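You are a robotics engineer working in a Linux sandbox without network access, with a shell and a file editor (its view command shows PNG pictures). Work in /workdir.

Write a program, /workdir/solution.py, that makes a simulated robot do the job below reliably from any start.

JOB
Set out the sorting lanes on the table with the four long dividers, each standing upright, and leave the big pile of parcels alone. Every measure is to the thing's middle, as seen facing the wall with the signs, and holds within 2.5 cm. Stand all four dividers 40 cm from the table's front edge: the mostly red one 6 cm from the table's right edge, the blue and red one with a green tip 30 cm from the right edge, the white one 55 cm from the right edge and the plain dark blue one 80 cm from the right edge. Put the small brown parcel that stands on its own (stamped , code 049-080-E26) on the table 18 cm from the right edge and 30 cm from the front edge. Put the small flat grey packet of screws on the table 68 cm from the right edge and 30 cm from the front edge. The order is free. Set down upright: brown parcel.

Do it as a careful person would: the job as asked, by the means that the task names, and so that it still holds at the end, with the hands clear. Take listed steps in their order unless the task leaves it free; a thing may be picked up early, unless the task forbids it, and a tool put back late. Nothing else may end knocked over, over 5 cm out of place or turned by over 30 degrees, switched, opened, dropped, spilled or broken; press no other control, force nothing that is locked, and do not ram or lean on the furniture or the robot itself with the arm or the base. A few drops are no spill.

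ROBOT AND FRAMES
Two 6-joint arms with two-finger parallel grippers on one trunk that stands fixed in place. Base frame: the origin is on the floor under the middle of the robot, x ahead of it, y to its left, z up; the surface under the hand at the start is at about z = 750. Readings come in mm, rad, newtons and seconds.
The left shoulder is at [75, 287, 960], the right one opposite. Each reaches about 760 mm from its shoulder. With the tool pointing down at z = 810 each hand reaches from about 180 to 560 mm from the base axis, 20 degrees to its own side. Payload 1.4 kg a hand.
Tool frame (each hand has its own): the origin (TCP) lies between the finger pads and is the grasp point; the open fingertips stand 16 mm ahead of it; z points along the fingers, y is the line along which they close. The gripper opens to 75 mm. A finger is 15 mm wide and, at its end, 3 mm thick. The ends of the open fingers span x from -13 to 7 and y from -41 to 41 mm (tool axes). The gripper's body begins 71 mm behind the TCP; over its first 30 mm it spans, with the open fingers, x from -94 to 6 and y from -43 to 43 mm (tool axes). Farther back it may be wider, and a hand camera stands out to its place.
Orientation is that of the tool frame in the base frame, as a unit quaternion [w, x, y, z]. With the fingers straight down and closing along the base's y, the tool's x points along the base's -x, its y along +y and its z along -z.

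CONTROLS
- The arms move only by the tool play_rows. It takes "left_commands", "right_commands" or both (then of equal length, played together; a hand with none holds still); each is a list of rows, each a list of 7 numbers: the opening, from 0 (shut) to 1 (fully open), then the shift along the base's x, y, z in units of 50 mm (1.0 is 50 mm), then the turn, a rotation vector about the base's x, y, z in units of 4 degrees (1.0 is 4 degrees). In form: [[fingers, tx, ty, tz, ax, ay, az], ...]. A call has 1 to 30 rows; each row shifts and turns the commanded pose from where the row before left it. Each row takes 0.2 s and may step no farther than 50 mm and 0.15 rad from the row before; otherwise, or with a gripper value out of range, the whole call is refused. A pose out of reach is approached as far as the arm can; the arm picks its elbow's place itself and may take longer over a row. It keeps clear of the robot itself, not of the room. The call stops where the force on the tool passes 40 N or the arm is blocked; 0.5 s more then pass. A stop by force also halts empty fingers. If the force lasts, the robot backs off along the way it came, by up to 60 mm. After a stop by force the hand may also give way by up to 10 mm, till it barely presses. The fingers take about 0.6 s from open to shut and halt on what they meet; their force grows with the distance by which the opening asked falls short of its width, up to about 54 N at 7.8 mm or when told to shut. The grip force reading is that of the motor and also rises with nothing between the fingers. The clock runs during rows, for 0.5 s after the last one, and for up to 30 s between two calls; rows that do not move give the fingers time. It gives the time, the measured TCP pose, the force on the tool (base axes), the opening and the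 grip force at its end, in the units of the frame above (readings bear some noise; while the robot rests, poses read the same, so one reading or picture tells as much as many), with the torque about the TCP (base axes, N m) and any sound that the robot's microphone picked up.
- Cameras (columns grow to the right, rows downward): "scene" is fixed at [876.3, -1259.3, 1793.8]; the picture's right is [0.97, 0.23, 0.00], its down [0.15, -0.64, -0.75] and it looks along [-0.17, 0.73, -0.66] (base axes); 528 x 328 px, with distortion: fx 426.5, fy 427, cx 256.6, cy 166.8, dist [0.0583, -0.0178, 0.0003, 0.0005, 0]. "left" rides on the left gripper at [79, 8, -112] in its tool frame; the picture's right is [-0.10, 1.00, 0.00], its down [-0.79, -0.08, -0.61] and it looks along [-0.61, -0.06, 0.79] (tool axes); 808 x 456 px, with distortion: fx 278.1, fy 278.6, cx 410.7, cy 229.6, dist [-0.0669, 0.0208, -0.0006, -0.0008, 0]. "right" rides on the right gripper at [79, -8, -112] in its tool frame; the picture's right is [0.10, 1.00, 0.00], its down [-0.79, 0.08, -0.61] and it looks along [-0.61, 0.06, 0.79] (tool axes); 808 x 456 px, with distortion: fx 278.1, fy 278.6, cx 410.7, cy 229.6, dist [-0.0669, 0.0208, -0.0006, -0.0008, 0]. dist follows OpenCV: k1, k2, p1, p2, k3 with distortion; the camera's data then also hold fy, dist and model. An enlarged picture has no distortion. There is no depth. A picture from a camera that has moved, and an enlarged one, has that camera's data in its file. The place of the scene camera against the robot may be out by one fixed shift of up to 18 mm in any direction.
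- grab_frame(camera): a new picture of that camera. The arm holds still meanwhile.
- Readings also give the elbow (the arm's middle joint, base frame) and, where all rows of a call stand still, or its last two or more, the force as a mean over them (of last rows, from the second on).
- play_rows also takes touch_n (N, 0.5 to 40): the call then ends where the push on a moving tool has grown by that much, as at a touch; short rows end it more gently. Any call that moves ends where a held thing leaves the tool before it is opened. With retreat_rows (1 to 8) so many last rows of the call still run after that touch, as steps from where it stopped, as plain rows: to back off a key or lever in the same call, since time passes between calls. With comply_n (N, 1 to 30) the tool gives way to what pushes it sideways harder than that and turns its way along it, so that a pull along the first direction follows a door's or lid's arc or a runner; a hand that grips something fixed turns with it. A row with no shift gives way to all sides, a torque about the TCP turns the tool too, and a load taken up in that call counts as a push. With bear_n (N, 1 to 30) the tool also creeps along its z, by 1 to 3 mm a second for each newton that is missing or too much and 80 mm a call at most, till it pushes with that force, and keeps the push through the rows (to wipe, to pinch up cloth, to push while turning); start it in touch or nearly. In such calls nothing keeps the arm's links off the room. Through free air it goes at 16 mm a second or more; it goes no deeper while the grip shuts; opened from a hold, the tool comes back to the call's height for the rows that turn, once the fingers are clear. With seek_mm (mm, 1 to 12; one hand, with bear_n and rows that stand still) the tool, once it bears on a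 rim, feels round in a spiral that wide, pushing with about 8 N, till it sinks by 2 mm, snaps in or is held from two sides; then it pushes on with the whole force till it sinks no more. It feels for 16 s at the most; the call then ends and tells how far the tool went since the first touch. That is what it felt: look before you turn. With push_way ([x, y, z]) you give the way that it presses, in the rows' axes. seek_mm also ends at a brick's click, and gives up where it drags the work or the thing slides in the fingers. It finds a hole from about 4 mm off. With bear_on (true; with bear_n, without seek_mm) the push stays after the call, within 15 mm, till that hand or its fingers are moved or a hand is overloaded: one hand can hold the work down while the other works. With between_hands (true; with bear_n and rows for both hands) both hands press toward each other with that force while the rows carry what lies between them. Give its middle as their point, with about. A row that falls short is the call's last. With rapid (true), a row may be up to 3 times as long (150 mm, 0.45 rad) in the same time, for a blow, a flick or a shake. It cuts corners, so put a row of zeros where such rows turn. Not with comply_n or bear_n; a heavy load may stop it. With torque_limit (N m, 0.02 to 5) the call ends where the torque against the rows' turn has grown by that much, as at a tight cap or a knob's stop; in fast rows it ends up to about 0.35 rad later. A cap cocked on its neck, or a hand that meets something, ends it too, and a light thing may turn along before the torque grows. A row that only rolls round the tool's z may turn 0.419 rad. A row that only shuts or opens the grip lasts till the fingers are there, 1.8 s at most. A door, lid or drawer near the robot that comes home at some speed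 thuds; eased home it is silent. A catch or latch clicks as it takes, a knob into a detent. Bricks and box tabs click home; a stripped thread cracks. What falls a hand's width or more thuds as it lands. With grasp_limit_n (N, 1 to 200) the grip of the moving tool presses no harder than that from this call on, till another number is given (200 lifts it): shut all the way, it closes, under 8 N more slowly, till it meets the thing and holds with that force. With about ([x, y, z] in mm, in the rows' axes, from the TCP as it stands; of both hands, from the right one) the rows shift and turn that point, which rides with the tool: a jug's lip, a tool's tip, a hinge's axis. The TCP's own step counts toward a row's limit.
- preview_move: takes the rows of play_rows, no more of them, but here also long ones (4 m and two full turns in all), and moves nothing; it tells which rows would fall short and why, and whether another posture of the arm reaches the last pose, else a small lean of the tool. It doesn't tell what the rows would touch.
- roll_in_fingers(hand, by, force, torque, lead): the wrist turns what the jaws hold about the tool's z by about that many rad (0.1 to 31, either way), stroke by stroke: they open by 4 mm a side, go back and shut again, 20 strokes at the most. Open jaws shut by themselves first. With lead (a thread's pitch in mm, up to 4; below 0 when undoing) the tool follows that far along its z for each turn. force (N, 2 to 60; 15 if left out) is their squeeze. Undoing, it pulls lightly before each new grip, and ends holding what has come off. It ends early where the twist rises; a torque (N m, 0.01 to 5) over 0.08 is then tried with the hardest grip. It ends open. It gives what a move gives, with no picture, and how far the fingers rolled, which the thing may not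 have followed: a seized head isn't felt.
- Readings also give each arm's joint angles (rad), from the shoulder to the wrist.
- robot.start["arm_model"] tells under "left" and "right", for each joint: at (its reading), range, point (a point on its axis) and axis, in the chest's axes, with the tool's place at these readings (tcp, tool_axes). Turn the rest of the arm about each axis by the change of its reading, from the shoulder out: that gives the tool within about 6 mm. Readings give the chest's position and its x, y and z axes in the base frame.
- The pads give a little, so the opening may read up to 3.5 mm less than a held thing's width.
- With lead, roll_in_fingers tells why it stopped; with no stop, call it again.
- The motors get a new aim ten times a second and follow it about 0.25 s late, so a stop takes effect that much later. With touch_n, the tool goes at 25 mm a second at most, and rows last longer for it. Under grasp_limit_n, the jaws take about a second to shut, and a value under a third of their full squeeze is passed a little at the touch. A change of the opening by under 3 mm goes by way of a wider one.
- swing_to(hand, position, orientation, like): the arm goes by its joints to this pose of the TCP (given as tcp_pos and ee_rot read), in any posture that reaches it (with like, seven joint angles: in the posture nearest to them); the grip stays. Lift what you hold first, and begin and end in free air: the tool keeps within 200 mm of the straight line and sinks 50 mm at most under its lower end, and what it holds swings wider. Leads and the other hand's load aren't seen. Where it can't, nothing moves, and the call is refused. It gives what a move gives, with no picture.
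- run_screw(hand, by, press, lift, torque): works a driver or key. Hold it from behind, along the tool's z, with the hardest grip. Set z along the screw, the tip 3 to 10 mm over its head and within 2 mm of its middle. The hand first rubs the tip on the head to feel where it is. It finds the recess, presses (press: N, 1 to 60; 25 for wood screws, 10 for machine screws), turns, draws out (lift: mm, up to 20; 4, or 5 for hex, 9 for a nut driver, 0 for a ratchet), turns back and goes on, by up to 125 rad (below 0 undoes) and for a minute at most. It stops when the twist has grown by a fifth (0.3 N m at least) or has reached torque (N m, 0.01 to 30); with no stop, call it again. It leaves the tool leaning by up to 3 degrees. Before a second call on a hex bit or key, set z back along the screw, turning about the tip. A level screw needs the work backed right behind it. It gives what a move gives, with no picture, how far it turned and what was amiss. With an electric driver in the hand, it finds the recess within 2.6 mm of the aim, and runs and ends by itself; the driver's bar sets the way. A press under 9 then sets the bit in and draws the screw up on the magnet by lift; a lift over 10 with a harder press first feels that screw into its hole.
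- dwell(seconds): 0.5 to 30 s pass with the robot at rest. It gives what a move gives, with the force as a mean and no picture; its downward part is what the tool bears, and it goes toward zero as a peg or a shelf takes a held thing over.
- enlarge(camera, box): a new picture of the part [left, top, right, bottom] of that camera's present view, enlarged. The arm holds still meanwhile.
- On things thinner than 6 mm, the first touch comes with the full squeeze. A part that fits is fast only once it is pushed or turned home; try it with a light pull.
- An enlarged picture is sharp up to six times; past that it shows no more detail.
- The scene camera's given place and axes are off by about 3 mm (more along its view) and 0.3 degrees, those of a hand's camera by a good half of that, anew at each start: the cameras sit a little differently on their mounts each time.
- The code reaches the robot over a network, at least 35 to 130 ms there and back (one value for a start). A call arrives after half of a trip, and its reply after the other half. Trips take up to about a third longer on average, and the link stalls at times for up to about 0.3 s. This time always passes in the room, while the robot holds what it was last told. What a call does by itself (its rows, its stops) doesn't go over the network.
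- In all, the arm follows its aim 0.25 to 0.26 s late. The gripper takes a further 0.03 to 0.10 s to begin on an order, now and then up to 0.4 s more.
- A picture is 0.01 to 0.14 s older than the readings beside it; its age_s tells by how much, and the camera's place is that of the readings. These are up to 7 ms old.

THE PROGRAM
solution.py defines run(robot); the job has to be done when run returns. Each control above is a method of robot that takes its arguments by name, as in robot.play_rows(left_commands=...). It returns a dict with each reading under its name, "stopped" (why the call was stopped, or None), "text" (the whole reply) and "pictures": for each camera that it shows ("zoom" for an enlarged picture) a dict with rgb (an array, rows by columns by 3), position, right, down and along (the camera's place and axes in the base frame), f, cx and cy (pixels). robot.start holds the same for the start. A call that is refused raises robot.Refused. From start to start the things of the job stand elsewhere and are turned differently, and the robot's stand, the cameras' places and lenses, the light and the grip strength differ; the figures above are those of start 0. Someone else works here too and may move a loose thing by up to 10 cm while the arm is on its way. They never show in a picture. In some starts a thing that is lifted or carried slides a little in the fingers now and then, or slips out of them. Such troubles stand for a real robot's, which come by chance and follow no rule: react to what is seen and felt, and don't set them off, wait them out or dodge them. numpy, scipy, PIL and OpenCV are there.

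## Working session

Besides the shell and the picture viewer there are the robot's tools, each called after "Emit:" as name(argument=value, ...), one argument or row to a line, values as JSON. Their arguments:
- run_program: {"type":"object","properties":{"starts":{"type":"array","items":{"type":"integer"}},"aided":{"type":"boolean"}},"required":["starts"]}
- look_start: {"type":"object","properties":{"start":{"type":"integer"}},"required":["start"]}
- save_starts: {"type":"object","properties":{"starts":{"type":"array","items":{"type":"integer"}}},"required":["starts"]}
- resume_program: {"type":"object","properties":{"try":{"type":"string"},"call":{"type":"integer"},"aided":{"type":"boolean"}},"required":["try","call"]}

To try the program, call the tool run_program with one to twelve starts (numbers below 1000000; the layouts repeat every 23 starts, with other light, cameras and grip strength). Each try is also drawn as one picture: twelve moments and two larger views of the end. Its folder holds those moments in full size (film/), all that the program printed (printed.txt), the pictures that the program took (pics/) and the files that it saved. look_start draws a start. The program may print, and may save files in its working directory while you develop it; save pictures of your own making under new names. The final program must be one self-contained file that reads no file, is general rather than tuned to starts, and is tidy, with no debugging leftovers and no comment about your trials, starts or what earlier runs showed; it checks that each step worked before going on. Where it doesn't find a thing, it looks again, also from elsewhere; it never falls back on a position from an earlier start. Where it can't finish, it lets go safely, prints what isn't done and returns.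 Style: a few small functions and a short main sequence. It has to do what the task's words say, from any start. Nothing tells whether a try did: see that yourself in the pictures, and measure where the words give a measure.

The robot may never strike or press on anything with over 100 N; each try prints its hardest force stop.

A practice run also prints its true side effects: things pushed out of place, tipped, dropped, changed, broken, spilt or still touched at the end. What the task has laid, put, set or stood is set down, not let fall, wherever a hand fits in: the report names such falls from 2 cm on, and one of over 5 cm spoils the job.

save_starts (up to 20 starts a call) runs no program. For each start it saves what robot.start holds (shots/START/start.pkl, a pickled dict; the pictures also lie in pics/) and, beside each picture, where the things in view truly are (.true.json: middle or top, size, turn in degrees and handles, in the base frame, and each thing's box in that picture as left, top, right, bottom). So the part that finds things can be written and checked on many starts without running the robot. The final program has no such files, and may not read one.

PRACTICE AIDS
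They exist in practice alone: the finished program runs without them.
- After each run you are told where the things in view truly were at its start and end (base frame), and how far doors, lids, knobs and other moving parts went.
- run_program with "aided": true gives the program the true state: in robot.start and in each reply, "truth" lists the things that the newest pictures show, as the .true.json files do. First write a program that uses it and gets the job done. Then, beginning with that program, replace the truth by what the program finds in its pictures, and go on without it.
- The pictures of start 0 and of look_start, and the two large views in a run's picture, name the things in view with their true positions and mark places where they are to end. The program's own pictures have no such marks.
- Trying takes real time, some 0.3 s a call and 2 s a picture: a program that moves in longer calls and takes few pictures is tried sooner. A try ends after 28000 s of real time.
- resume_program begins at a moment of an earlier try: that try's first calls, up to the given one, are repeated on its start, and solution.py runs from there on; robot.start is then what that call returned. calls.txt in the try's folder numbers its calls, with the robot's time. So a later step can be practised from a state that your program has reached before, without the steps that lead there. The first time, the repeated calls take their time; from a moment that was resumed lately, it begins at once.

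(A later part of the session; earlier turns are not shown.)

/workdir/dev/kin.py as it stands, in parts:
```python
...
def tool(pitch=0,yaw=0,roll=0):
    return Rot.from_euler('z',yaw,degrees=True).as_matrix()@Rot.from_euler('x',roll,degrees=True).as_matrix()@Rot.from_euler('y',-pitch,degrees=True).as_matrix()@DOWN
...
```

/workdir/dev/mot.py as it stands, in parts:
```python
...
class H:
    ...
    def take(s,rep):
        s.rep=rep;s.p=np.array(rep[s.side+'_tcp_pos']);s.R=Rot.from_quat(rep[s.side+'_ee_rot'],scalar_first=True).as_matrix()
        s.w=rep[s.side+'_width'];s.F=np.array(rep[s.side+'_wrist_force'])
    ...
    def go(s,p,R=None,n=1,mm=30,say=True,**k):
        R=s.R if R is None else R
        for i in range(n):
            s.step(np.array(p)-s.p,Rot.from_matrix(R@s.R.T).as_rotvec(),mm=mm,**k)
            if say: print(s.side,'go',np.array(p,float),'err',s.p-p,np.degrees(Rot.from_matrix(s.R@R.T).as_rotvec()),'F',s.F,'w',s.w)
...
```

Emit:
run_program(
  starts=[0,23],
  aided=true,
)

```text
start 0: the program ran to its end; ended at 194 s after 154 calls; force stops 0; side effects: divider broken; divider broken; divider broken; picture: runs/012_start0/film.png
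truly, at the start (base frame, mm): divider middle [685.0, -332.0, 786.0], turned -90.0 degrees; sorting table top [795.0, -50.0, 750.0], turned -90.0 degrees; parcel middle [350.0, -260.0, 790.0], turned 0.0 degrees; green-tipped divider middle [632.0, -135.0, 786.0], turned -90.0 degrees; divider middle [633.0, 59.0, 786.0], turned -90.0 degrees; screw packet middle [311.0, 254.0, 758.0], turned -10.0 degrees; divider middle [658.0, 401.0, 786.0], turned -90.0 degrees
truly, at the end (base frame, mm): divider middle [686.0, -331.0, 786.0], turned -89.0 degrees; sorting table top [795.0, -50.0, 750.0], turned -90.0 degrees; parcel middle [350.0, -260.0, 790.0], turned 0.0 degrees; green-tipped divider middle [632.0, -141.0, 786.0], turned -90.0 degrees; divider middle [637.0, 64.0, 786.0], turned -90.0 degrees; screw packet middle [311.0, 254.0, 758.0], turned -10.0 degrees; divider middle [661.0, 398.0, 786.0], turned -91.0 degrees
[([7], 0, 1), ([3.6], 0, 1)] 4.7/9/1.3 4.7/10/1.1 4.7/10/1.4 4.7/10/1.3 4.7/11/1.3 4.7/11/1.3 4.7/10/1.3 4.7/10/1.3 4.7/9/1.0 4.7/10/1.2 4.7/11/1.3 4.7/10/1.3[7.4][4.7]
[([7, 7, 7, 3.6, 3.6, 3.6], 0, 1)] 4.7/11/2.0 4.7/10/2.3 4.7/10/2.0 4.7/10/2.0 4.7/9/1.8 3.9/6/2.4!7 4.3/2/2.4 4.7/0/2.2 3.9/5/2.5 3.9/2/2.0 3.9/3/2.2 3.9/2/2.4[3.9]
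[([6], 0, 1), ([2.8], 0, 1)] 4.3/8/1.5 4.3/7/1.3 4.3/6/1.3 4.3/5/1.4 3.9/53/1.5 3.5/53/1.4 3.5/1/1.7!2.8 3.1/54/1.3 3.5/1/1.5 3.1/7/1.2 3.5/5/1.3 3.5/0/1.9[6.6][3.5]
[([5.5], 0, 1), ([2.3], 0, 1)] 4.3/12/1.0 3.9/12/1.3 4.3/12/1.3 3.5/54/1.4 3.9/10/1.2 3.5/54/1.4 3.9/8/1.3 3.1/54/1.5 3.9/8/1.3 3.9/8/1.3 3.5/10/1.3 3.9/9/1.0[5.5][3.9]

start 23: the program ran to its end; ended at 187 s after 154 calls; force stops 0; side effects: divider broken; divider broken; divider broken; picture: runs/012_start23/film.png
truly, at the start (base frame, mm): divider middle [685.0, -332.0, 786.0], turned -90.0 degrees; sorting table top [795.0, -50.0, 750.0], turned -90.0 degrees; parcel middle [350.0, -260.0, 790.0], turned 0.0 degrees; green-tipped divider middle [632.0, -135.0, 786.0], turned -90.0 degrees; divider middle [633.0, 59.0, 786.0], turned -90.0 degrees; screw packet middle [311.0, 254.0, 758.0], turned -10.0 degrees; divider middle [658.0, 401.0, 786.0], turned -90.0 degrees
truly, at the end (base frame, mm): divider middle [685.0, -334.0, 786.0], turned -90.0 degrees; sorting table top [795.0, -50.0, 750.0], turned -90.0 degrees; parcel middle [350.0, -260.0, 790.0], turned 0.0 degrees; green-tipped divider middle [632.0, -140.0, 786.0], turned -90.0 degrees; divider middle [634.0, 59.0, 786.0], turned -91.0 degrees; screw packet middle [311.0, 254.0, 758.0], turned -10.0 degrees; divider middle [662.0, 399.0, 786.0], turned -91.0 degrees
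[([7.5], 0, 0), ([4.0], 0, 0)] 4.7/8/1.3 8.3/0/1.3 4.1/3/1.9 3.9/5/1.9 4.1/2/1.2 4.4/1/5.6 4.0/4/1.2 4.2/2/1.1 4.4/0/1.0 4.1/3/1.0 4.3/1/1.0 4.3/1/1.3[6.5][4.3]
[([7], 0, 0), ([3.5], 7, 0)] 3.8/34/0.8 4.3/5/1.3 4.3/7/1.3 4.0/9/1.3!3.5 4.0/5/1.3 3.9/8/1.3 4.0/4/1.5 3.9/7/1.3 4.0/4/1.4 3.9/7/1.3 4.2/0/1.7!3.5 4.2/0/1.3[6.3][4.2]
[([3.5], 7, 0)] 4.2/5/2.0!3.5 4.0/13/1.1 3.9/20/1.4 4.0/6/1.9 4.0/6/1.7 3.9/4/1.9 4.0/3/1.5 3.7/6/2.5 3.4/4/1.9 5.1/0/1.1 4.0/0/1.7 4.5/0/1.7[4.5]
[([7], 0, 1), ([3], 14, 1)] 4.4/12/1.3 4.4/13/1.3 4.4/13/1.3 4.3/13/1.3 4.3/12/1.3 4.3/13/1.4 4.4/11/1.3 4.3/14/1.3 4.4/11/1.4 4.3/13/1.3 4.3/11/1.3 4.3/13/1.3[6.7][4.3]
```

```bash
cd /workdir; cat > solution.py <<'E'
import sys; sys.path.insert(0,'/workdir/dev')
from mot import *
def run(robot):
    R=H(robot,'right'); sg=[1]
    def call(w,mv=0,**k):
        sg[0]*=-1
        t=R.rep['clock']; r=robot.play_rows(right_commands=[[w/75,0,0,sg[0]*mv/50,0,0,0]],**k); R.take(r)
        return f"{R.w}/{r['clock']-t:.1f}"+('!' if r['right_gripper_force']>2 else '')
    for mv in (0,3,12):
      for a,b in ((20,16),(20,18),(7,3),(9,3),(6,2.5)):
        o=[]
        for i in range(7):
            call(a+10); call(a); x=R.w; o.append(f"{x}>"+call(b,mv))
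        print(mv,a,b,' '.join(o))
    for lim in (14,25):
      for a,b in ((20,16),(7,3),(9,3),(30,3)):
        o=[]
        for i in range(7):
            call(a+10,grasp_limit_n=200); call(a); x=R.w; o.append(f"{x}>"+call(b,0,grasp_limit_n=lim))
        print('lim',lim,a,b,' '.join(o))
E
```

```text
(no output)
```

Emit:
run_program(
  starts=[23],
  aided=true,
)

```text
start 23: the program ran to its end; ended at 513 s after 483 calls; force stops 0; side effects: none; picture: runs/013_start23/film.png
truly, at the start (base frame, mm): divider middle [685.0, -332.0, 786.0], turned -90.0 degrees; sorting table top [795.0, -50.0, 750.0], turned -90.0 degrees; parcel middle [350.0, -260.0, 790.0], turned 0.0 degrees; green-tipped divider middle [632.0, -135.0, 786.0], turned -90.0 degrees; divider middle [633.0, 59.0, 786.0], turned -90.0 degrees; screw packet middle [311.0, 254.0, 758.0], turned -10.0 degrees; divider middle [658.0, 401.0, 786.0], turned -90.0 degrees
truly, at the end (base frame, mm): divider middle [685.0, -332.0, 786.0], turned -90.0 degrees; sorting table top [795.0, -50.0, 750.0], turned -90.0 degrees; parcel middle [350.0, -260.0, 790.0], turned 0.0 degrees; green-tipped divider middle [632.0, -135.0, 786.0], turned -90.0 degrees; divider middle [633.0, 59.0, 786.0], turned -90.0 degrees; screw packet middle [311.0, 254.0, 758.0], turned -10.0 degrees; divider middle [658.0, 401.0, 786.0], turned -90.0 degrees
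0 20 16 19.9>15.9/0.8 19.9>15.9/1.3 19.9>15.9/0.8 19.9>15.9/1.3 19.9>15.9/0.8 19.9>15.9/1.3 19.9>15.9/0.8
0 20 18 19.9>17.9/1.3 19.9>17.9/1.2 19.9>17.9/1.0 19.9>17.8/1.3 19.8>17.8/1.2 19.8>17.7/1.3 19.7>17.5/1.3
0 7 3 7.1>3.3/1.2 6.6>2.6/1.0 7.2>2.3/1.0 6.7>2.7/1.2 7.4>2.9/1.2 7.7>3.4/1.3 6.9>3.3/1.3
0 9 3 8.6>2.9/1.1 9.7>3.5/0.8 9.0>3.9/1.2 9.8>3.5/1.0 9.1>3.2/1.2 8.5>3.0/1.2 10.0>3.9/1.0
0 6 2.5 5.8>3.3/1.2 6.6>2.3/1.2 6.6>2.2/1.0 6.4>1.7/1.2 5.3>3.3/1.3 6.5>1.9/1.0 5.9>3.5/1.3
3 20 16 20.5>16.5/0.8 20.5>16.5/0.8 20.5>16.5/1.2 20.5>16.5/0.9 20.5>16.5/1.3 20.5>16.5/0.8 20.5>16.5/0.8
3 20 18 20.5>18.5/1.2 20.5>18.0/1.3 20.0>18.0/1.3 20.0>18.0/1.3 20.0>18.0/1.3 20.0>17.6/1.2 19.6>17.6/1.3
3 7 3 7.2>2.4/1.4 6.8>3.2/1.3 6.4>3.5/1.3 7.0>3.9/1.3 7.8>3.4/1.3 6.8>3.4/1.3 6.8>3.0/1.3
3 9 3 8.1>2.1/1.3 8.2>2.4/1.3 8.8>2.8/1.3 9.5>3.1/1.3 8.2>3.5/1.3 9.0>3.9/1.3 9.9>3.7/1.3
3 6 2.5 5.4>1.7/1.3 5.4>1.8/1.3 5.5>2.2/1.3 6.3>3.3/1.2 6.5>2.0/1.3 6.1>8.2/0.8 6.3>3.4/1.2
12 20 16 20.4>16.4/1.3 20.4>16.4/1.3 20.4>16.4/0.8 20.4>16.4/1.3 20.4>16.4/0.8 20.4>16.4/0.8 20.4>16.4/1.3
12 20 18 20.4>17.9/1.3 19.9>17.9/1.4 19.9>17.9/1.3 19.9>17.9/1.3 19.9>18.5/1.3 20.5>18.5/1.3 20.5>18.5/1.3
12 7 3 6.8>3.2/1.3 6.5>3.8/1.3 7.7>2.5/1.3 6.9>2.8/1.2 7.6>3.2/1.3 6.4>3.7/1.4 7.4>2.6/1.3
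12 9 3 9.2>2.3/1.3 8.7>2.5/1.3 9.1>2.1/1.3 8.3>2.2/1.3 8.5>2.1/1.3 8.2>3.6/1.2 9.3>2.5/0.8
12 6 2.5 5.0>2.2/1.4 6.3>3.3/1.3 6.6>2.3/1.3 6.6>2.5/1.2 5.0>3.3/1.3 6.6>2.3/1.3 6.5>2.1/1.3
lim 14 20 16 20.1>16.7/1.4 19.7>16.7/1.3 19.7>16.7/0.8 19.7>16.7/0.8 19.7>16.7/1.3 19.7>16.7/1.3 19.7>16.7/1.2
lim 14 7 3 7.3>3.4/1.2 6.8>4.0/1.3 6.0>4.0/1.3 6.0>3.2/1.3 6.4>4.0/1.2 6.0>4.0/1.5 6.0>3.4/1.3
lim 14 9 3 8.9>1.7/0.9 9.4>2.9/1.0 9.8>3.5/0.8 9.1>2.2/0.9 8.4>3.6/1.5 9.1>2.2/1.0 8.5>4.0/1.3
lim 14 30 3 30.0>3.0/2.7 30.0>1.7/2.2 29.7>4.3/2.4 30.3>3.1/2.2 30.1>2.7/2.7 29.7>3.3/2.7 30.3>2.1/2.7
lim 25 20 16 20.1>16.1/0.8 20.1>16.1/0.9 20.1>16.1/1.0 20.1>16.1/0.8 20.1>16.1/0.9 20.1>16.1/0.8 20.1>16.1/0.8
lim 25 7 3 6.2>3.6/1.3 7.2>4.2/1.1 6.4>3.2/1.3 6.5>1.8/1.2 7.6>3.5/1.7 7.0>3.1/1.3 6.2>2.3/1.3
lim 25 9 3 8.7>3.0/1.5 10.0>3.9/1.0 9.8>3.7/1.0 9.3>2.6/0.9 9.2>2.5/1.0 8.9>1.8/1.0 9.6>3.2/0.8
lim 25 30 3 30.2>4.4/1.9 30.4>5.2/1.8 30.3>8.1/2.4 30.1>4.3/1.8 30.3>4.5/2.0 29.5>2.1/1.8 30.1>4.2/1.7
```

```bash
cd /workdir; cat runs/013_start23/printed.txt | head -12
```

```text
0 20 16 19.9>15.9/0.8 19.9>15.9/1.3 19.9>15.9/0.8 19.9>15.9/1.3 19.9>15.9/0.8 19.9>15.9/1.3 19.9>15.9/0.8
0 20 18 19.9>17.9/1.3 19.9>17.9/1.2 19.9>17.9/1.0 19.9>17.8/1.3 19.8>17.8/1.2 19.8>17.7/1.3 19.7>17.5/1.3
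0 7 3 7.1>3.3/1.2 6.6>2.6/1.0 7.2>2.3/1.0 6.7>2.7/1.2 7.4>2.9/1.2 7.7>3.4/1.3 6.9>3.3/1.3
0 9 3 8.6>2.9/1.1 9.7>3.5/0.8 9.0>3.9/1.2 9.8>3.5/1.0 9.1>3.2/1.2 8.5>3.0/1.2 10.0>3.9/1.0
0 6 2.5 5.8>3.3/1.2 6.6>2.3/1.2 6.6>2.2/1.0 6.4>1.7/1.2 5.3>3.3/1.3 6.5>1.9/1.0 5.9>3.5/1.3
3 20 16 20.5>16.5/0.8 20.5>16.5/0.8 20.5>16.5/1.2 20.5>16.5/0.9 20.5>16.5/1.3 20.5>16.5/0.8 20.5>16.5/0.8
3 20 18 20.5>18.5/1.2 20.5>18.0/1.3 20.0>18.0/1.3 20.0>18.0/1.3 20.0>18.0/1.3 20.0>17.6/1.2 19.6>17.6/1.3
3 7 3 7.2>2.4/1.4 6.8>3.2/1.3 6.4>3.5/1.3 7.0>3.9/1.3 7.8>3.4/1.3 6.8>3.4/1.3 6.8>3.0/1.3
3 9 3 8.1>2.1/1.3 8.2>2.4/1.3 8.8>2.8/1.3 9.5>3.1/1.3 8.2>3.5/1.3 9.0>3.9/1.3 9.9>3.7/1.3
3 6 2.5 5.4>1.7/1.3 5.4>1.8/1.3 5.5>2.2/1.3 6.3>3.3/1.2 6.5>2.0/1.3 6.1>8.2/0.8 6.3>3.4/1.2
12 20 16 20.4>16.4/1.3 20.4>16.4/1.3 20.4>16.4/0.8 20.4>16.4/1.3 20.4>16.4/0.8 20.4>16.4/0.8 20.4>16.4/1.3
12 20 18 20.4>17.9/1.3 19.9>17.9/1.4 19.9>17.9/1.3 19.9>17.9/1.3 19.9>18.5/1.3 20.5>18.5/1.3 20.5>18.5/1.3
```

```bash
cd /workdir; cat > solution.py <<'E'
import sys; sys.path.insert(0,'/workdir/dev')
from mot import *
from collections import Counter
M=[(7,3,14),(7,3.6,0),(9,3,14),(7,3,18),(7,3.4,12),(12,3.4,14)]
def run(robot):
    s=int(__import__('os').getcwd().split('start')[-1])//23
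    R=H(robot,'right');L=H(robot,'left')
    a,b,lim=M[s%len(M)]; print(a,b,lim)
    for h,(x,y) in ((R,(560,-332)),(R,(520,-135)),(L,(520,59)),(L,(560,401))):
        h.go([x,y,880],tool(25),say=False); h.go([x,y,800],tool(25),n=2,say=False)
        out=[]
        def call(w,lim=0):
            t=h.rep['clock']
            r=robot.play_rows(**{h.side+'_commands':[[w/75,0,0,0,0,0,0]]},**({'grasp_limit_n':lim} if lim else {})); h.take(r)
            return h.w,r[h.side+'_gripper_force'],r['clock']-t,bool(r['stopped'])
        for i in range(25):
            call(a+8,200); p=call(a); q=call(b,lim); out.append((p[0],*q))
        o=np.array(out); m=np.median(o[:5],0)
        print(' first',o[0,1:3],'med',m[1:4],'last',np.median(o[-5:],0)[1:3],'odd:',' '.join(f"{i}:{v[0]}>{v[1]}/{v[2]:.0f}/{v[3]:.1f}{'!'*v[4]}" for i,v in [(i,v) for i,v in enumerate(out) if abs(v[2]-m[2])>4 or v[4] or v[3]>m[3]+.45 or abs(v[1]-m[1])>0.3][:4]))
        h.grip=0.6;call(45,200); h.go([x,y,880],say=False)
        if y==-135: h.go([350,-300,950],say=False)
    L.go([350,100,950],tool(0),say=False)
E
```

```text
(no output)
```

Emit:
run_program(
  starts=[0,23,46,69,92,115],
  aided=true,
)

```text
start 0: the program ran to its end; ended at 371 s after 322 calls; force stops 0; side effects: divider broken; divider broken; divider broken; divider broken; picture: runs/014_start0/film.png
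truly, at the start (base frame, mm): divider middle [685.0, -332.0, 786.0], turned -90.0 degrees; sorting table top [795.0, -50.0, 750.0], turned -90.0 degrees; parcel middle [350.0, -260.0, 790.0], turned 0.0 degrees; green-tipped divider middle [632.0, -135.0, 786.0], turned -90.0 degrees; divider middle [633.0, 59.0, 786.0], turned -90.0 degrees; screw packet middle [311.0, 254.0, 758.0], turned -10.0 degrees; divider middle [658.0, 401.0, 786.0], turned -90.0 degrees
truly, at the end (base frame, mm): divider middle [688.0, -331.0, 786.0], turned -89.0 degrees; sorting table top [795.0, -50.0, 750.0], turned -90.0 degrees; parcel middle [350.0, -260.0, 790.0], turned 0.0 degrees; green-tipped divider middle [632.0, -140.0, 786.0], turned -90.0 degrees; divider middle [636.0, 60.0, 786.0], turned -90.0 degrees; screw packet middle [311.0, 254.0, 758.0], turned -10.0 degrees; divider middle [664.0, 400.0, 786.0], turned -90.0 degrees
7 3 14
 first [4.3 6.9] med [4.3 8.1 1.3] last [3.5 6.8] odd: 17:6.6>3.5/16/1.6! 18:8.2>3.5/19/0.9 19:7.0>9.8/0/1.6! 20:6.6>3.1/33/1.5!
 first [ 4.7 12.4] med [4.3 8.3 1.3] last [3.5 5.9] odd: 0:7.8>4.7/12/1.5 1:7.0>4.7/7/1.5 7:6.2>3.5/38/0.8 9:6.2>3.5/38/1.3
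 first [4.3 7.7] med [4.3 8.2 1.3] last [3.5 6.9] odd: 3:6.2>3.5/38/0.8 4:6.6>3.9/0/1.7! 5:5.9>17.9/0/1.3 6:7.4>3.5/4/1.3!
 first [4.3 7.5] med [4.3 8.1 1.3] last [4.3 8.2] odd:

start 23: the program ran to its end; ended at 381 s after 322 calls; force stops 0; side effects: divider broken; divider broken; divider broken; divider broken; picture: runs/014_start23/film.png
truly, at the start (base frame, mm): divider middle [685.0, -332.0, 786.0], turned -90.0 degrees; sorting table top [795.0, -50.0, 750.0], turned -90.0 degrees; parcel middle [350.0, -260.0, 790.0], turned 0.0 degrees; green-tipped divider middle [632.0, -135.0, 786.0], turned -90.0 degrees; divider middle [633.0, 59.0, 786.0], turned -90.0 degrees; screw packet middle [311.0, 254.0, 758.0], turned -10.0 degrees; divider middle [658.0, 401.0, 786.0], turned -90.0 degrees
truly, at the end (base frame, mm): divider middle [686.0, -334.0, 786.0], turned -90.0 degrees; sorting table top [795.0, -50.0, 750.0], turned -90.0 degrees; parcel middle [350.0, -260.0, 790.0], turned 0.0 degrees; green-tipped divider middle [632.0, -140.0, 786.0], turned -89.0 degrees; divider middle [635.0, 60.0, 786.0], turned -90.0 degrees; screw packet middle [311.0, 254.0, 758.0], turned -10.0 degrees; divider middle [659.0, 398.0, 786.0], turned -91.0 degrees
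7 3.6 0
 first [4.7 7.9] med [4.1 6.  1.3] last [3.9 1.6] odd: 0:7.6>4.7/8/1.2 1:7.5>4.7/10/1.3 2:7.4>4.1/6/1.5! 6:7.9>3.9/6/1.8
 first [4.  6.1] med [3.9 4.7 1.2] last [3.8 3.8] odd: 0:6.2>4.0/6/1.6! 1:6.0>3.9/5/1.4! 6:7.9>4.0/1/5.6 15:7.6>4.4/0/1.1
 first [4.8 8.8] med [4.8 8.7 1. ] last [3.9 0.7] odd: 4:7.5>4.0/6/1.7! 5:6.0>3.8/5/1.4! 6:7.7>3.7/6/1.9 7:7.3>4.6/0/1.3
 first [4.2 6.2] med [4.2 5.6 1.3] last [3.9 1.8] odd: 0:6.7>4.2/6/2.1! 2:6.7>4.6/4/1.2 3:7.1>3.6/53/1.4 4:6.5>3.9/5/1.3

start 46: the program ran to its end; ended at 319 s after 322 calls; force stops 0; side effects: divider broken; divider broken; picture: runs/014_start46/film.png
truly, at the start (base frame, mm): divider middle [685.0, -332.0, 786.0], turned -90.0 degrees; sorting table top [795.0, -50.0, 750.0], turned -90.0 degrees; parcel middle [350.0, -260.0, 790.0], turned 0.0 degrees; green-tipped divider middle [632.0, -135.0, 786.0], turned -90.0 degrees; divider middle [633.0, 59.0, 786.0], turned -90.0 degrees; screw packet middle [311.0, 254.0, 758.0], turned -10.0 degrees; divider middle [658.0, 401.0, 786.0], turned -90.0 degrees
truly, at the end (base frame, mm): divider middle [686.0, -332.0, 786.0], turned -89.0 degrees; sorting table top [795.0, -50.0, 750.0], turned -90.0 degrees; parcel middle [350.0, -260.0, 790.0], turned 0.0 degrees; green-tipped divider middle [633.0, -143.0, 786.0], turned -89.0 degrees; divider middle [637.0, 61.0, 786.0], turned -91.0 degrees; screw packet middle [311.0, 254.0, 758.0], turned -10.0 degrees; divider middle [662.0, 400.0, 786.0], turned -90.0 degrees
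9 3 14
 first [ 4.6 12. ] med [ 4.6 11.2  1. ] last [ 4.6 11.2] odd: 
 first [ 4.6 10.2] med [ 4.6 11.   0.9] last [ 4.6 11.1] odd: 
 first [ 4.2 11.4] med [ 3.8 11.4  1. ] last [3.4 7.4] odd: 0:9.9>4.2/11/1.3 1:9.9>3.0/40/1.5 2:8.4>3.4/17/0.9 4:9.1>3.8/6/1.0
 first [ 4.6 12. ] med [ 4.6 10.4  1. ] last [ 4.2 18. ] odd: 4:9.5>4.9/10/1.0 21:9.5>4.2/12/2.0 22:8.4>4.2/18/1.0 23:8.4>4.2/20/1.0

start 69: the program ran to its end; ended at 348 s after 322 calls; force stops 0; side effects: divider broken; divider broken; divider broken; divider broken; picture: runs/014_start69/film.png
truly, at the start (base frame, mm): divider middle [685.0, -332.0, 786.0], turned -90.0 degrees; sorting table top [795.0, -50.0, 750.0], turned -90.0 degrees; parcel middle [350.0, -260.0, 790.0], turned 0.0 degrees; green-tipped divider middle [632.0, -135.0, 786.0], turned -90.0 degrees; divider middle [633.0, 59.0, 786.0], turned -90.0 degrees; screw packet middle [311.0, 254.0, 758.0], turned -10.0 degrees; divider middle [658.0, 401.0, 786.0], turned -90.0 degrees
truly, at the end (base frame, mm): divider middle [687.0, -333.0, 786.0], turned -89.0 degrees; sorting table top [795.0, -50.0, 750.0], turned -90.0 degrees; parcel middle [350.0, -260.0, 790.0], turned 0.0 degrees; green-tipped divider middle [632.0, -140.0, 786.0], turned -89.0 degrees; divider middle [637.0, 62.0, 786.0], turned -90.0 degrees; screw packet middle [311.0, 254.0, 758.0], turned -10.0 degrees; divider middle [662.0, 400.0, 786.0], turned -90.0 degrees
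7 3 18
 first [4.8 8.4] med [4.4 8.9 1.3] last [3.6 7.6] odd: 0:6.8>4.8/8/1.2 9:6.8>3.2/54/1.3 10:6.8>4.0/7/1.2 11:7.6>6.0/0/1.4!
 first [ 4.4 15.4] med [ 4.4 11.9  1. ] last [3.6 6.9] odd: 3:6.8>11.2/6/1.8 4:7.2>3.2/24/0.8 5:6.4>3.6/6/1.3 6:7.6>3.6/0/1.5!
 first [4.4 7.4] med [4.4 8.  1.3] last [3.6 6.4] odd: 3:6.8>3.2/54/1.3 4:8.0>3.2/19/0.9 5:6.8>3.6/5/1.2 6:7.2>3.6/4/1.3
 first [ 4.4 12.2] med [ 4.4 12.7  1.4] last [3.6 4.2] odd: 5:6.8>4.4/8/1.2 7:6.8>4.0/7/1.3 8:6.4>4.0/12/1.3 9:6.4>3.6/54/1.2

start 92: the program ran to its end; ended at 380 s after 322 calls; force stops 0; side effects: divider broken; divider broken; divider broken; divider broken; picture: runs/014_start92/film.png
truly, at the start (base frame, mm): divider middle [685.0, -332.0, 786.0], turned -90.0 degrees; sorting table top [795.0, -50.0, 750.0], turned -90.0 degrees; parcel middle [350.0, -260.0, 790.0], turned 0.0 degrees; green-tipped divider middle [632.0, -135.0, 786.0], turned -90.0 degrees; divider middle [633.0, 59.0, 786.0], turned -90.0 degrees; screw packet middle [311.0, 254.0, 758.0], turned -10.0 degrees; divider middle [658.0, 401.0, 786.0], turned -90.0 degrees
truly, at the end (base frame, mm): divider middle [687.0, -333.0, 786.0], turned -90.0 degrees; sorting table top [795.0, -50.0, 750.0], turned -90.0 degrees; parcel middle [350.0, -260.0, 790.0], turned 0.0 degrees; green-tipped divider middle [632.0, -141.0, 786.0], turned -90.0 degrees; divider middle [641.0, 59.0, 786.0], turned -91.0 degrees; screw packet middle [311.0, 254.0, 758.0], turned -10.0 degrees; divider middle [660.0, 398.0, 786.0], turned -90.0 degrees
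7 3.4 12
 first [4.8 7.9] med [4.4 7.9 1.3] last [3.7 4.7] odd: 0:7.1>4.8/8/1.3 1:7.1>4.8/7/1.4 6:6.8>3.7/54/1.4 7:7.1>3.4/53/0.9
 first [4.4 8.2] med [4.1 8.2 1.4] last [3.7 4.4] odd: 0:6.8>4.4/8/1.4 1:6.8>3.7/32/1.4 2:7.5>4.4/7/1.5 3:6.8>3.7/34/1.3
 first [4.4 7.4] med [ 3.7 21.7  1.3] last [3.7 4.4] odd: 0:7.5>4.4/7/1.6 1:7.1>4.4/8/1.4 2:6.8>3.7/33/1.3 3:7.5>3.4/54/0.8
 first [4.4 8. ] med [4.4 8.  1.4] last [3.7 4.7] odd: 8:7.1>3.4/50/1.4 9:6.8>4.1/0/1.6! 10:7.5>3.4/54/0.9 11:6.5>3.7/7/1.4

start 115: the program ran to its end; ended at 384 s after 322 calls; force stops 0; side effects: divider broken; divider broken; divider broken; divider broken; picture: runs/014_start115/film.png
truly, at the start (base frame, mm): divider middle [685.0, -332.0, 786.0], turned -90.0 degrees; sorting table top [795.0, -50.0, 750.0], turned -90.0 degrees; parcel middle [350.0, -260.0, 790.0], turned 0.0 degrees; green-tipped divider middle [632.0, -135.0, 786.0], turned -90.0 degrees; divider middle [633.0, 59.0, 786.0], turned -90.0 degrees; screw packet middle [311.0, 254.0, 758.0], turned -10.0 degrees; divider middle [658.0, 401.0, 786.0], turned -90.0 degrees
truly, at the end (base frame, mm): divider middle [686.0, -334.0, 786.0], turned -89.0 degrees; sorting table top [795.0, -50.0, 750.0], turned -90.0 degrees; parcel middle [350.0, -260.0, 790.0], turned 0.0 degrees; green-tipped divider middle [632.0, -142.0, 786.0], turned -90.0 degrees; divider middle [637.0, 61.0, 786.0], turned -90.0 degrees; screw packet middle [311.0, 254.0, 758.0], turned -10.0 degrees; divider middle [660.0, 398.0, 786.0], turned -90.0 degrees
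12 3.4 14
 first [ 4. 31.] med [ 3.6 22.7  1. ] last [4.  5.7] odd: 0:11.6>4.0/31/0.8 1:12.0>9.6/0/2.2! 2:12.0>3.6/53/1.1 3:12.4>3.6/10/1.0
 first [ 4.  31.3] med [ 4.4 12.3  1.1] last [3.6 5.7] odd: 0:11.6>4.0/31/0.9 1:12.0>4.4/7/1.7 3:12.4>4.0/53/1.1 4:11.6>17.2/0/1.4
 first [4.4 8. ] med [3.6 7.9 1.6] last [3.6 5.1] odd: 0:12.0>4.4/8/1.6 1:11.6>4.4/8/1.6 2:12.4>3.6/53/1.3 5:12.0>4.0/4/1.5
 first [4.8 7.9] med [ 4.4 18.2  1.2] last [4.  6.1] odd: 0:11.6>4.8/8/1.6 1:11.6>4.0/35/1.1 4:12.4>3.6/54/1.3 5:12.0>3.6/23/1.2
```

```bash
cd /workdir; cat > solution.py <<'E'
import sys; sys.path.insert(0,'/workdir/dev')
from mot import *
def run(robot):
    R=H(robot,'right')
    def call(w,n=1,**k):
        t=R.rep['clock']; r=robot.play_rows(right_commands=[[w/75,0,0,0,0,0,0]]*n,**k); R.take(r)
        return f"{R.w}/{r['clock']-t:.1f}"+('!' if r['right_gripper_force']>2 else '')
    for a,b in ((20,14),(20,12),(20,10),(20,9),(20,8),(20,7),(20,6),(20,5),(20,4),(20,14),(14,10),(12,8),(10,6),(8,4),(40,30),(40,20)):
        print(a,b,' '.join(call(a)+'>'+call(b) for i in range(5)))
E
```

```text
(no output)
```

Emit:
run_program(
  starts=[23],
  aided=true,
)

```text
start 23: the program ran to its end; ended at 156 s after 160 calls; force stops 0; side effects: none; picture: runs/015_start23/film.png
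truly, at the start (base frame, mm): divider middle [685.0, -332.0, 786.0], turned -90.0 degrees; sorting table top [795.0, -50.0, 750.0], turned -90.0 degrees; parcel middle [350.0, -260.0, 790.0], turned 0.0 degrees; green-tipped divider middle [632.0, -135.0, 786.0], turned -90.0 degrees; divider middle [633.0, 59.0, 786.0], turned -90.0 degrees; screw packet middle [311.0, 254.0, 758.0], turned -10.0 degrees; divider middle [658.0, 401.0, 786.0], turned -90.0 degrees
truly, at the end (base frame, mm): divider middle [685.0, -332.0, 786.0], turned -90.0 degrees; sorting table top [795.0, -50.0, 750.0], turned -90.0 degrees; parcel middle [350.0, -260.0, 790.0], turned 0.0 degrees; green-tipped divider middle [632.0, -135.0, 786.0], turned -90.0 degrees; divider middle [633.0, 59.0, 786.0], turned -90.0 degrees; screw packet middle [311.0, 254.0, 758.0], turned -10.0 degrees; divider middle [658.0, 401.0, 786.0], turned -90.0 degrees
20 14 19.9/1.0>13.9/1.1 19.9/0.8>13.9/1.0 19.9/1.0>13.9/1.0 19.9/0.9>13.9/1.0 19.9/0.8>13.9/0.8
20 12 19.9/1.0>11.9/0.9 19.9/1.0>11.9/1.0 19.9/1.0>11.9/0.9 19.9/0.8>11.9/1.0 19.9/1.0>11.9/0.9
20 10 19.9/1.0>9.7/1.0 19.7/0.8>9.5/1.0 20.5/0.9>10.5/1.0 20.5/0.8>10.5/0.8 20.5/1.0>10.5/0.9
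20 9 20.5/1.0>9.0/1.0 20.0/1.2>9.9/1.0 19.9/1.0>9.9/0.9 19.9/1.0>9.7/0.8 19.7/1.0>9.5/1.0
20 8 20.5/0.9>8.9/1.0 19.9/1.0>7.8/1.0 19.8/1.0>7.6/0.9 19.6/1.0>7.2/1.0 20.2/1.0>8.5/1.0
20 7 20.5/0.9>7.0/1.0 20.0/1.0>8.0/1.0 20.0/0.9>7.9/0.8 19.9/0.8>7.8/1.0 19.8/1.0>7.6/0.9
20 6 19.6/1.0>5.3/1.0 20.3/1.0>6.6/1.0 19.6/0.9>5.2/0.8 20.2/1.0>6.3/1.0 20.3/1.0>6.7/0.9
20 5 19.7/1.0>5.4/1.0 20.4/1.0>4.7/0.9 19.7/1.0>5.5/1.0 20.5/0.9>4.9/1.0 19.9/1.0>5.9/1.0
20 4 19.9/1.0>3.8/0.9 19.8/1.0>3.5/1.0 19.5/0.9>3.1/1.0 20.1/1.0>4.1/1.0 20.1/1.0>4.2/0.9
20 14 20.2/1.0>14.2/1.0 20.2/0.8>14.2/1.0 20.2/0.9>14.2/1.0 20.2/0.8>14.2/0.8 20.2/1.0>14.2/0.9
14 10 14.2/0.8>10.2/0.8 14.2/1.3>10.2/0.9 14.2/1.3>10.2/1.0 14.2/0.8>10.2/0.8 14.2/0.8>10.2/0.9
12 8 12.2/1.3>8.5/0.8 12.5/0.8>8.9/1.0 11.9/1.3>7.8/1.2 11.8/1.0>7.6/1.3 11.6/0.8>7.3/0.8
10 6 10.3/0.8>5.7/1.1 9.4/0.8>6.0/1.3 10.0/1.3>5.9/1.2 9.9/0.9>5.8/1.3 9.6/1.0>5.1/1.0
8 4 8.2/1.3>4.1/1.3 8.1/0.8>3.4/1.0 8.8/1.0>3.7/1.2 7.3/0.9>4.7/1.2 7.4/0.8>4.7/1.3
40 30 39.7/1.0>29.7/0.9 39.7/0.8>29.7/1.0 39.7/1.0>29.7/0.9 39.7/1.0>29.7/1.2 39.7/1.0>29.7/1.0
40 20 39.7/0.9>19.7/1.0 39.7/1.0>19.7/1.0 39.7/0.9>19.7/1.0 39.7/1.0>19.7/1.0 39.7/1.0>19.7/0.9
```

```bash
cd /workdir; cat > solution.py <<'E'
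import sys; sys.path.insert(0,'/workdir/dev')
from mot import *
M=[(10,2),(10.2,3.6),(12,2),(8.4,2),(15,2),(11,3.6),(20,3.6),(9,2.6)]
def run(robot):
    s=int(__import__('os').getcwd().split('start')[-1])//23
    R=H(robot,'right');L=H(robot,'left')
    for k,(h,(x,y)) in enumerate(((R,(560,-332)),(R,(520,-139)),(L,(520,59)),(L,(560,401)))):
        a,b=M[(s//2)*4+(k+2*s)%4]
        h.go([x,y,880],tool(25),say=False); h.go([x,y,800],tool(25),n=2,say=False)
        out=[]
        def call(w):
            t=h.rep['clock']
            r=robot.play_rows(**{h.side+'_commands':[[w/75,0,0,0,0,0,0]]}); h.take(r)
            return h.w,r[h.side+'_gripper_force'],r['clock']-t,bool(r['stopped'])
        for i in range(10):
            call(75); p=call(a); q=call(b); out.append((p[0],*q))
        print((a,b),out[0][0],' '.join(f"{v[1]}/{v[2]:.0f}/{v[3]:.1f}{'!'*v[4]}" for v in out))
        h.grip=0.6;call(45); h.go([x,y,880],say=False)
        if y==-139: h.go([350,-300,950],say=False)
    L.go([350,100,950],tool(0),say=False)
E
```

```text
(no output)
```

Emit:
run_program(
  starts=[0,23,46,69],
  aided=true,
)

```text
start 0: the program ran to its end; ended at 181 s after 142 calls; force stops 0; side effects: divider broken; divider broken; divider broken; divider broken; picture: runs/016_start0/film.png
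truly, at the start (base frame, mm): divider middle [685.0, -332.0, 786.0], turned -90.0 degrees; sorting table top [795.0, -50.0, 750.0], turned -90.0 degrees; parcel middle [350.0, -260.0, 790.0], turned 0.0 degrees; green-tipped divider middle [632.0, -135.0, 786.0], turned -90.0 degrees; divider middle [633.0, 59.0, 786.0], turned -90.0 degrees; screw packet middle [311.0, 254.0, 758.0], turned -10.0 degrees; divider middle [658.0, 401.0, 786.0], turned -90.0 degrees
truly, at the end (base frame, mm): divider middle [686.0, -332.0, 786.0], turned -89.0 degrees; sorting table top [795.0, -50.0, 750.0], turned -90.0 degrees; parcel middle [350.0, -260.0, 790.0], turned 0.0 degrees; green-tipped divider middle [632.0, -147.0, 786.0], turned -90.0 degrees; divider middle [633.0, 63.0, 786.0], turned -90.0 degrees; screw packet middle [311.0, 254.0, 758.0], turned -10.0 degrees; divider middle [659.0, 400.0, 786.0], turned -90.0 degrees
(10, 2) 10.1 3.9/54/0.8 4.3/11/0.8 4.3/9/1.0 4.3/9/1.0 4.3/9/0.8 3.5/12/1.7 3.9/12/1.0 3.9/8/1.0 3.9/9/1.0 3.9/8/1.0
(10.2, 3.6) 10.5 4.7/9/0.8 3.5/53/0.8 3.9/6/0.8 4.3/4/0.8 4.7/0/0.8 4.7/0/1.0 3.9/4/1.5 3.9/2/1.0 3.9/4/1.0 4.3/1/5.6
(12, 2) 12.5 3.5/10/1.7 3.5/8/1.7 3.5/8/1.0 3.5/13/1.0 3.5/13/1.0 3.5/8/1.7 3.5/7/0.8 3.1/8/1.6 3.1/9/1.0 3.1/7/1.9
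(8.4, 2) 7.4 4.3/12/1.7 4.3/15/1.2 3.9/12/1.9 3.9/12/1.0 3.9/10/1.2 3.5/13/1.7 3.9/12/1.0 3.5/15/1.2 3.9/9/1.2 3.9/8/1.0

start 23: the program ran to its end; ended at 185 s after 142 calls; force stops 0; side effects: divider broken; divider broken; divider broken; divider broken; picture: runs/016_start23/film.png
truly, at the start (base frame, mm): divider middle [685.0, -332.0, 786.0], turned -90.0 degrees; sorting table top [795.0, -50.0, 750.0], turned -90.0 degrees; parcel middle [350.0, -260.0, 790.0], turned 0.0 degrees; green-tipped divider middle [632.0, -135.0, 786.0], turned -90.0 degrees; divider middle [633.0, 59.0, 786.0], turned -90.0 degrees; screw packet middle [311.0, 254.0, 758.0], turned -10.0 degrees; divider middle [658.0, 401.0, 786.0], turned -90.0 degrees
truly, at the end (base frame, mm): divider middle [685.0, -333.0, 786.0], turned -90.0 degrees; sorting table top [795.0, -50.0, 750.0], turned -90.0 degrees; parcel middle [350.0, -260.0, 790.0], turned 0.0 degrees; green-tipped divider middle [632.0, -146.0, 786.0], turned -90.0 degrees; divider middle [635.0, 61.0, 786.0], turned -91.0 degrees; screw packet middle [311.0, 254.0, 758.0], turned -10.0 degrees; divider middle [658.0, 399.0, 786.0], turned -90.0 degrees
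(12, 2) 11.8 3.8/53/0.8 3.7/13/1.4 3.6/13/1.5 3.6/11/1.0 3.6/13/1.0 3.5/14/1.5 3.6/10/0.8 3.4/14/1.6 3.4/11/1.7 3.5/11/0.8
(8.4, 2) 8.2 3.8/16/1.7 3.9/14/0.9 3.9/15/1.0 3.6/13/1.6 3.5/14/1.5 3.4/11/1.5 3.5/9/0.8 3.4/12/1.0 3.4/9/1.6 3.4/8/1.5
(10, 2) 9.6 3.5/16/1.1 3.5/12/1.7 3.6/13/0.9 3.4/13/1.3 3.4/8/1.5 3.3/9/1.7 3.2/12/1.0 3.3/8/1.6 3.3/7/1.8 3.2/8/1.7
(10.2, 3.6) 9.9 4.2/6/1.4! 4.1/8/1.0 4.1/4/1.7 4.0/4/1.6 4.0/4/1.0 3.9/5/1.7 3.9/6/1.0 3.9/6/1.0 4.0/4/1.0 4.1/2/5.6

start 46: the program ran to its end; ended at 184 s after 142 calls; force stops 0; side effects: divider broken; divider broken; divider broken; divider broken; picture: runs/016_start46/film.png
truly, at the start (base frame, mm): divider middle [685.0, -332.0, 786.0], turned -90.0 degrees; sorting table top [795.0, -50.0, 750.0], turned -90.0 degrees; parcel middle [350.0, -260.0, 790.0], turned 0.0 degrees; green-tipped divider middle [632.0, -135.0, 786.0], turned -90.0 degrees; divider middle [633.0, 59.0, 786.0], turned -90.0 degrees; screw packet middle [311.0, 254.0, 758.0], turned -10.0 degrees; divider middle [658.0, 401.0, 786.0], turned -90.0 degrees
truly, at the end (base frame, mm): divider middle [686.0, -333.0, 786.0], turned -90.0 degrees; sorting table top [795.0, -50.0, 750.0], turned -90.0 degrees; parcel middle [350.0, -260.0, 790.0], turned 0.0 degrees; green-tipped divider middle [632.0, -144.0, 786.0], turned -89.0 degrees; divider middle [634.0, 59.0, 786.0], turned -91.0 degrees; screw packet middle [311.0, 254.0, 758.0], turned -10.0 degrees; divider middle [659.0, 399.0, 786.0], turned -90.0 degrees
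(15, 2) 14.4 3.8/17/1.6 3.8/16/1.5 3.4/14/1.7 3.4/13/1.0 3.4/14/1.9 3.4/14/1.5 3.4/14/1.7 3.4/14/1.7 3.4/11/1.8 3.4/11/1.0
(11, 3.6) 11.4 4.6/11/1.0 3.4/52/0.8 4.2/4/1.0 3.8/5/1.2! 3.8/5/0.8 3.8/6/0.9 3.8/7/0.8 4.6/0/1.0 4.2/2/5.6 3.8/5/1.3
(20, 3.6) 20.1 4.2/6/1.4! 4.2/4/1.0 3.8/4/1.7 4.6/0/1.7 4.6/0/1.8 4.2/0/1.0 3.8/2/1.0 3.8/2/0.8 3.4/4/1.0 3.4/4/1.0
(9, 2.6) 10.3 3.8/54/1.0 4.2/13/1.0 3.8/13/1.7 3.8/11/0.8 4.2/9/1.0 3.8/8/1.7 3.4/10/1.9 3.0/54/1.2 3.8/8/1.0 3.8/9/1.1

start 69: the program ran to its end; ended at 184 s after 142 calls; force stops 0; side effects: divider broken; divider broken; divider broken; divider broken; picture: runs/016_start69/film.png
truly, at the start (base frame, mm): divider middle [685.0, -332.0, 786.0], turned -90.0 degrees; sorting table top [795.0, -50.0, 750.0], turned -90.0 degrees; parcel middle [350.0, -260.0, 790.0], turned 0.0 degrees; green-tipped divider middle [632.0, -135.0, 786.0], turned -90.0 degrees; divider middle [633.0, 59.0, 786.0], turned -90.0 degrees; screw packet middle [311.0, 254.0, 758.0], turned -10.0 degrees; divider middle [658.0, 401.0, 786.0], turned -90.0 degrees
truly, at the end (base frame, mm): divider middle [686.0, -335.0, 786.0], turned -90.0 degrees; sorting table top [795.0, -50.0, 750.0], turned -90.0 degrees; parcel middle [350.0, -260.0, 790.0], turned 0.0 degrees; green-tipped divider middle [632.0, -144.0, 786.0], turned -89.0 degrees; divider middle [635.0, 61.0, 786.0], turned -91.0 degrees; screw packet middle [311.0, 254.0, 758.0], turned -10.0 degrees; divider middle [659.0, 399.0, 786.0], turned -90.0 degrees
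(20, 3.6) 20.4 4.8/10/1.0 4.0/6/1.4! 4.0/4/1.7 4.0/5/1.7 3.6/6/1.7 4.0/1/5.6 4.0/2/0.9 4.4/0/1.7 3.6/6/1.3! 4.4/0/1.6
(9, 2.6) 9.6 4.4/15/0.9 3.6/54/0.8 3.6/8/1.7 3.6/8/1.0 2.8/54/1.2 3.6/1/1.3! 3.2/10/1.0 3.6/6/1.1 3.2/9/0.9 3.2/8/1.0
(15, 2) 15.2 3.6/15/1.2 3.6/12/1.6 3.6/11/1.0 3.6/8/1.0 3.6/10/1.0 3.6/9/1.7 3.2/12/0.9 3.2/8/1.7 3.2/7/0.8 3.2/7/1.0
(11, 3.6) 10.8 4.0/6/1.4! 3.6/53/1.4 4.0/6/1.7 4.0/6/0.9 4.0/2/0.8 4.0/4/1.0 4.0/6/1.5 3.6/6/1.6 4.0/2/5.5 4.0/3/0.8
```

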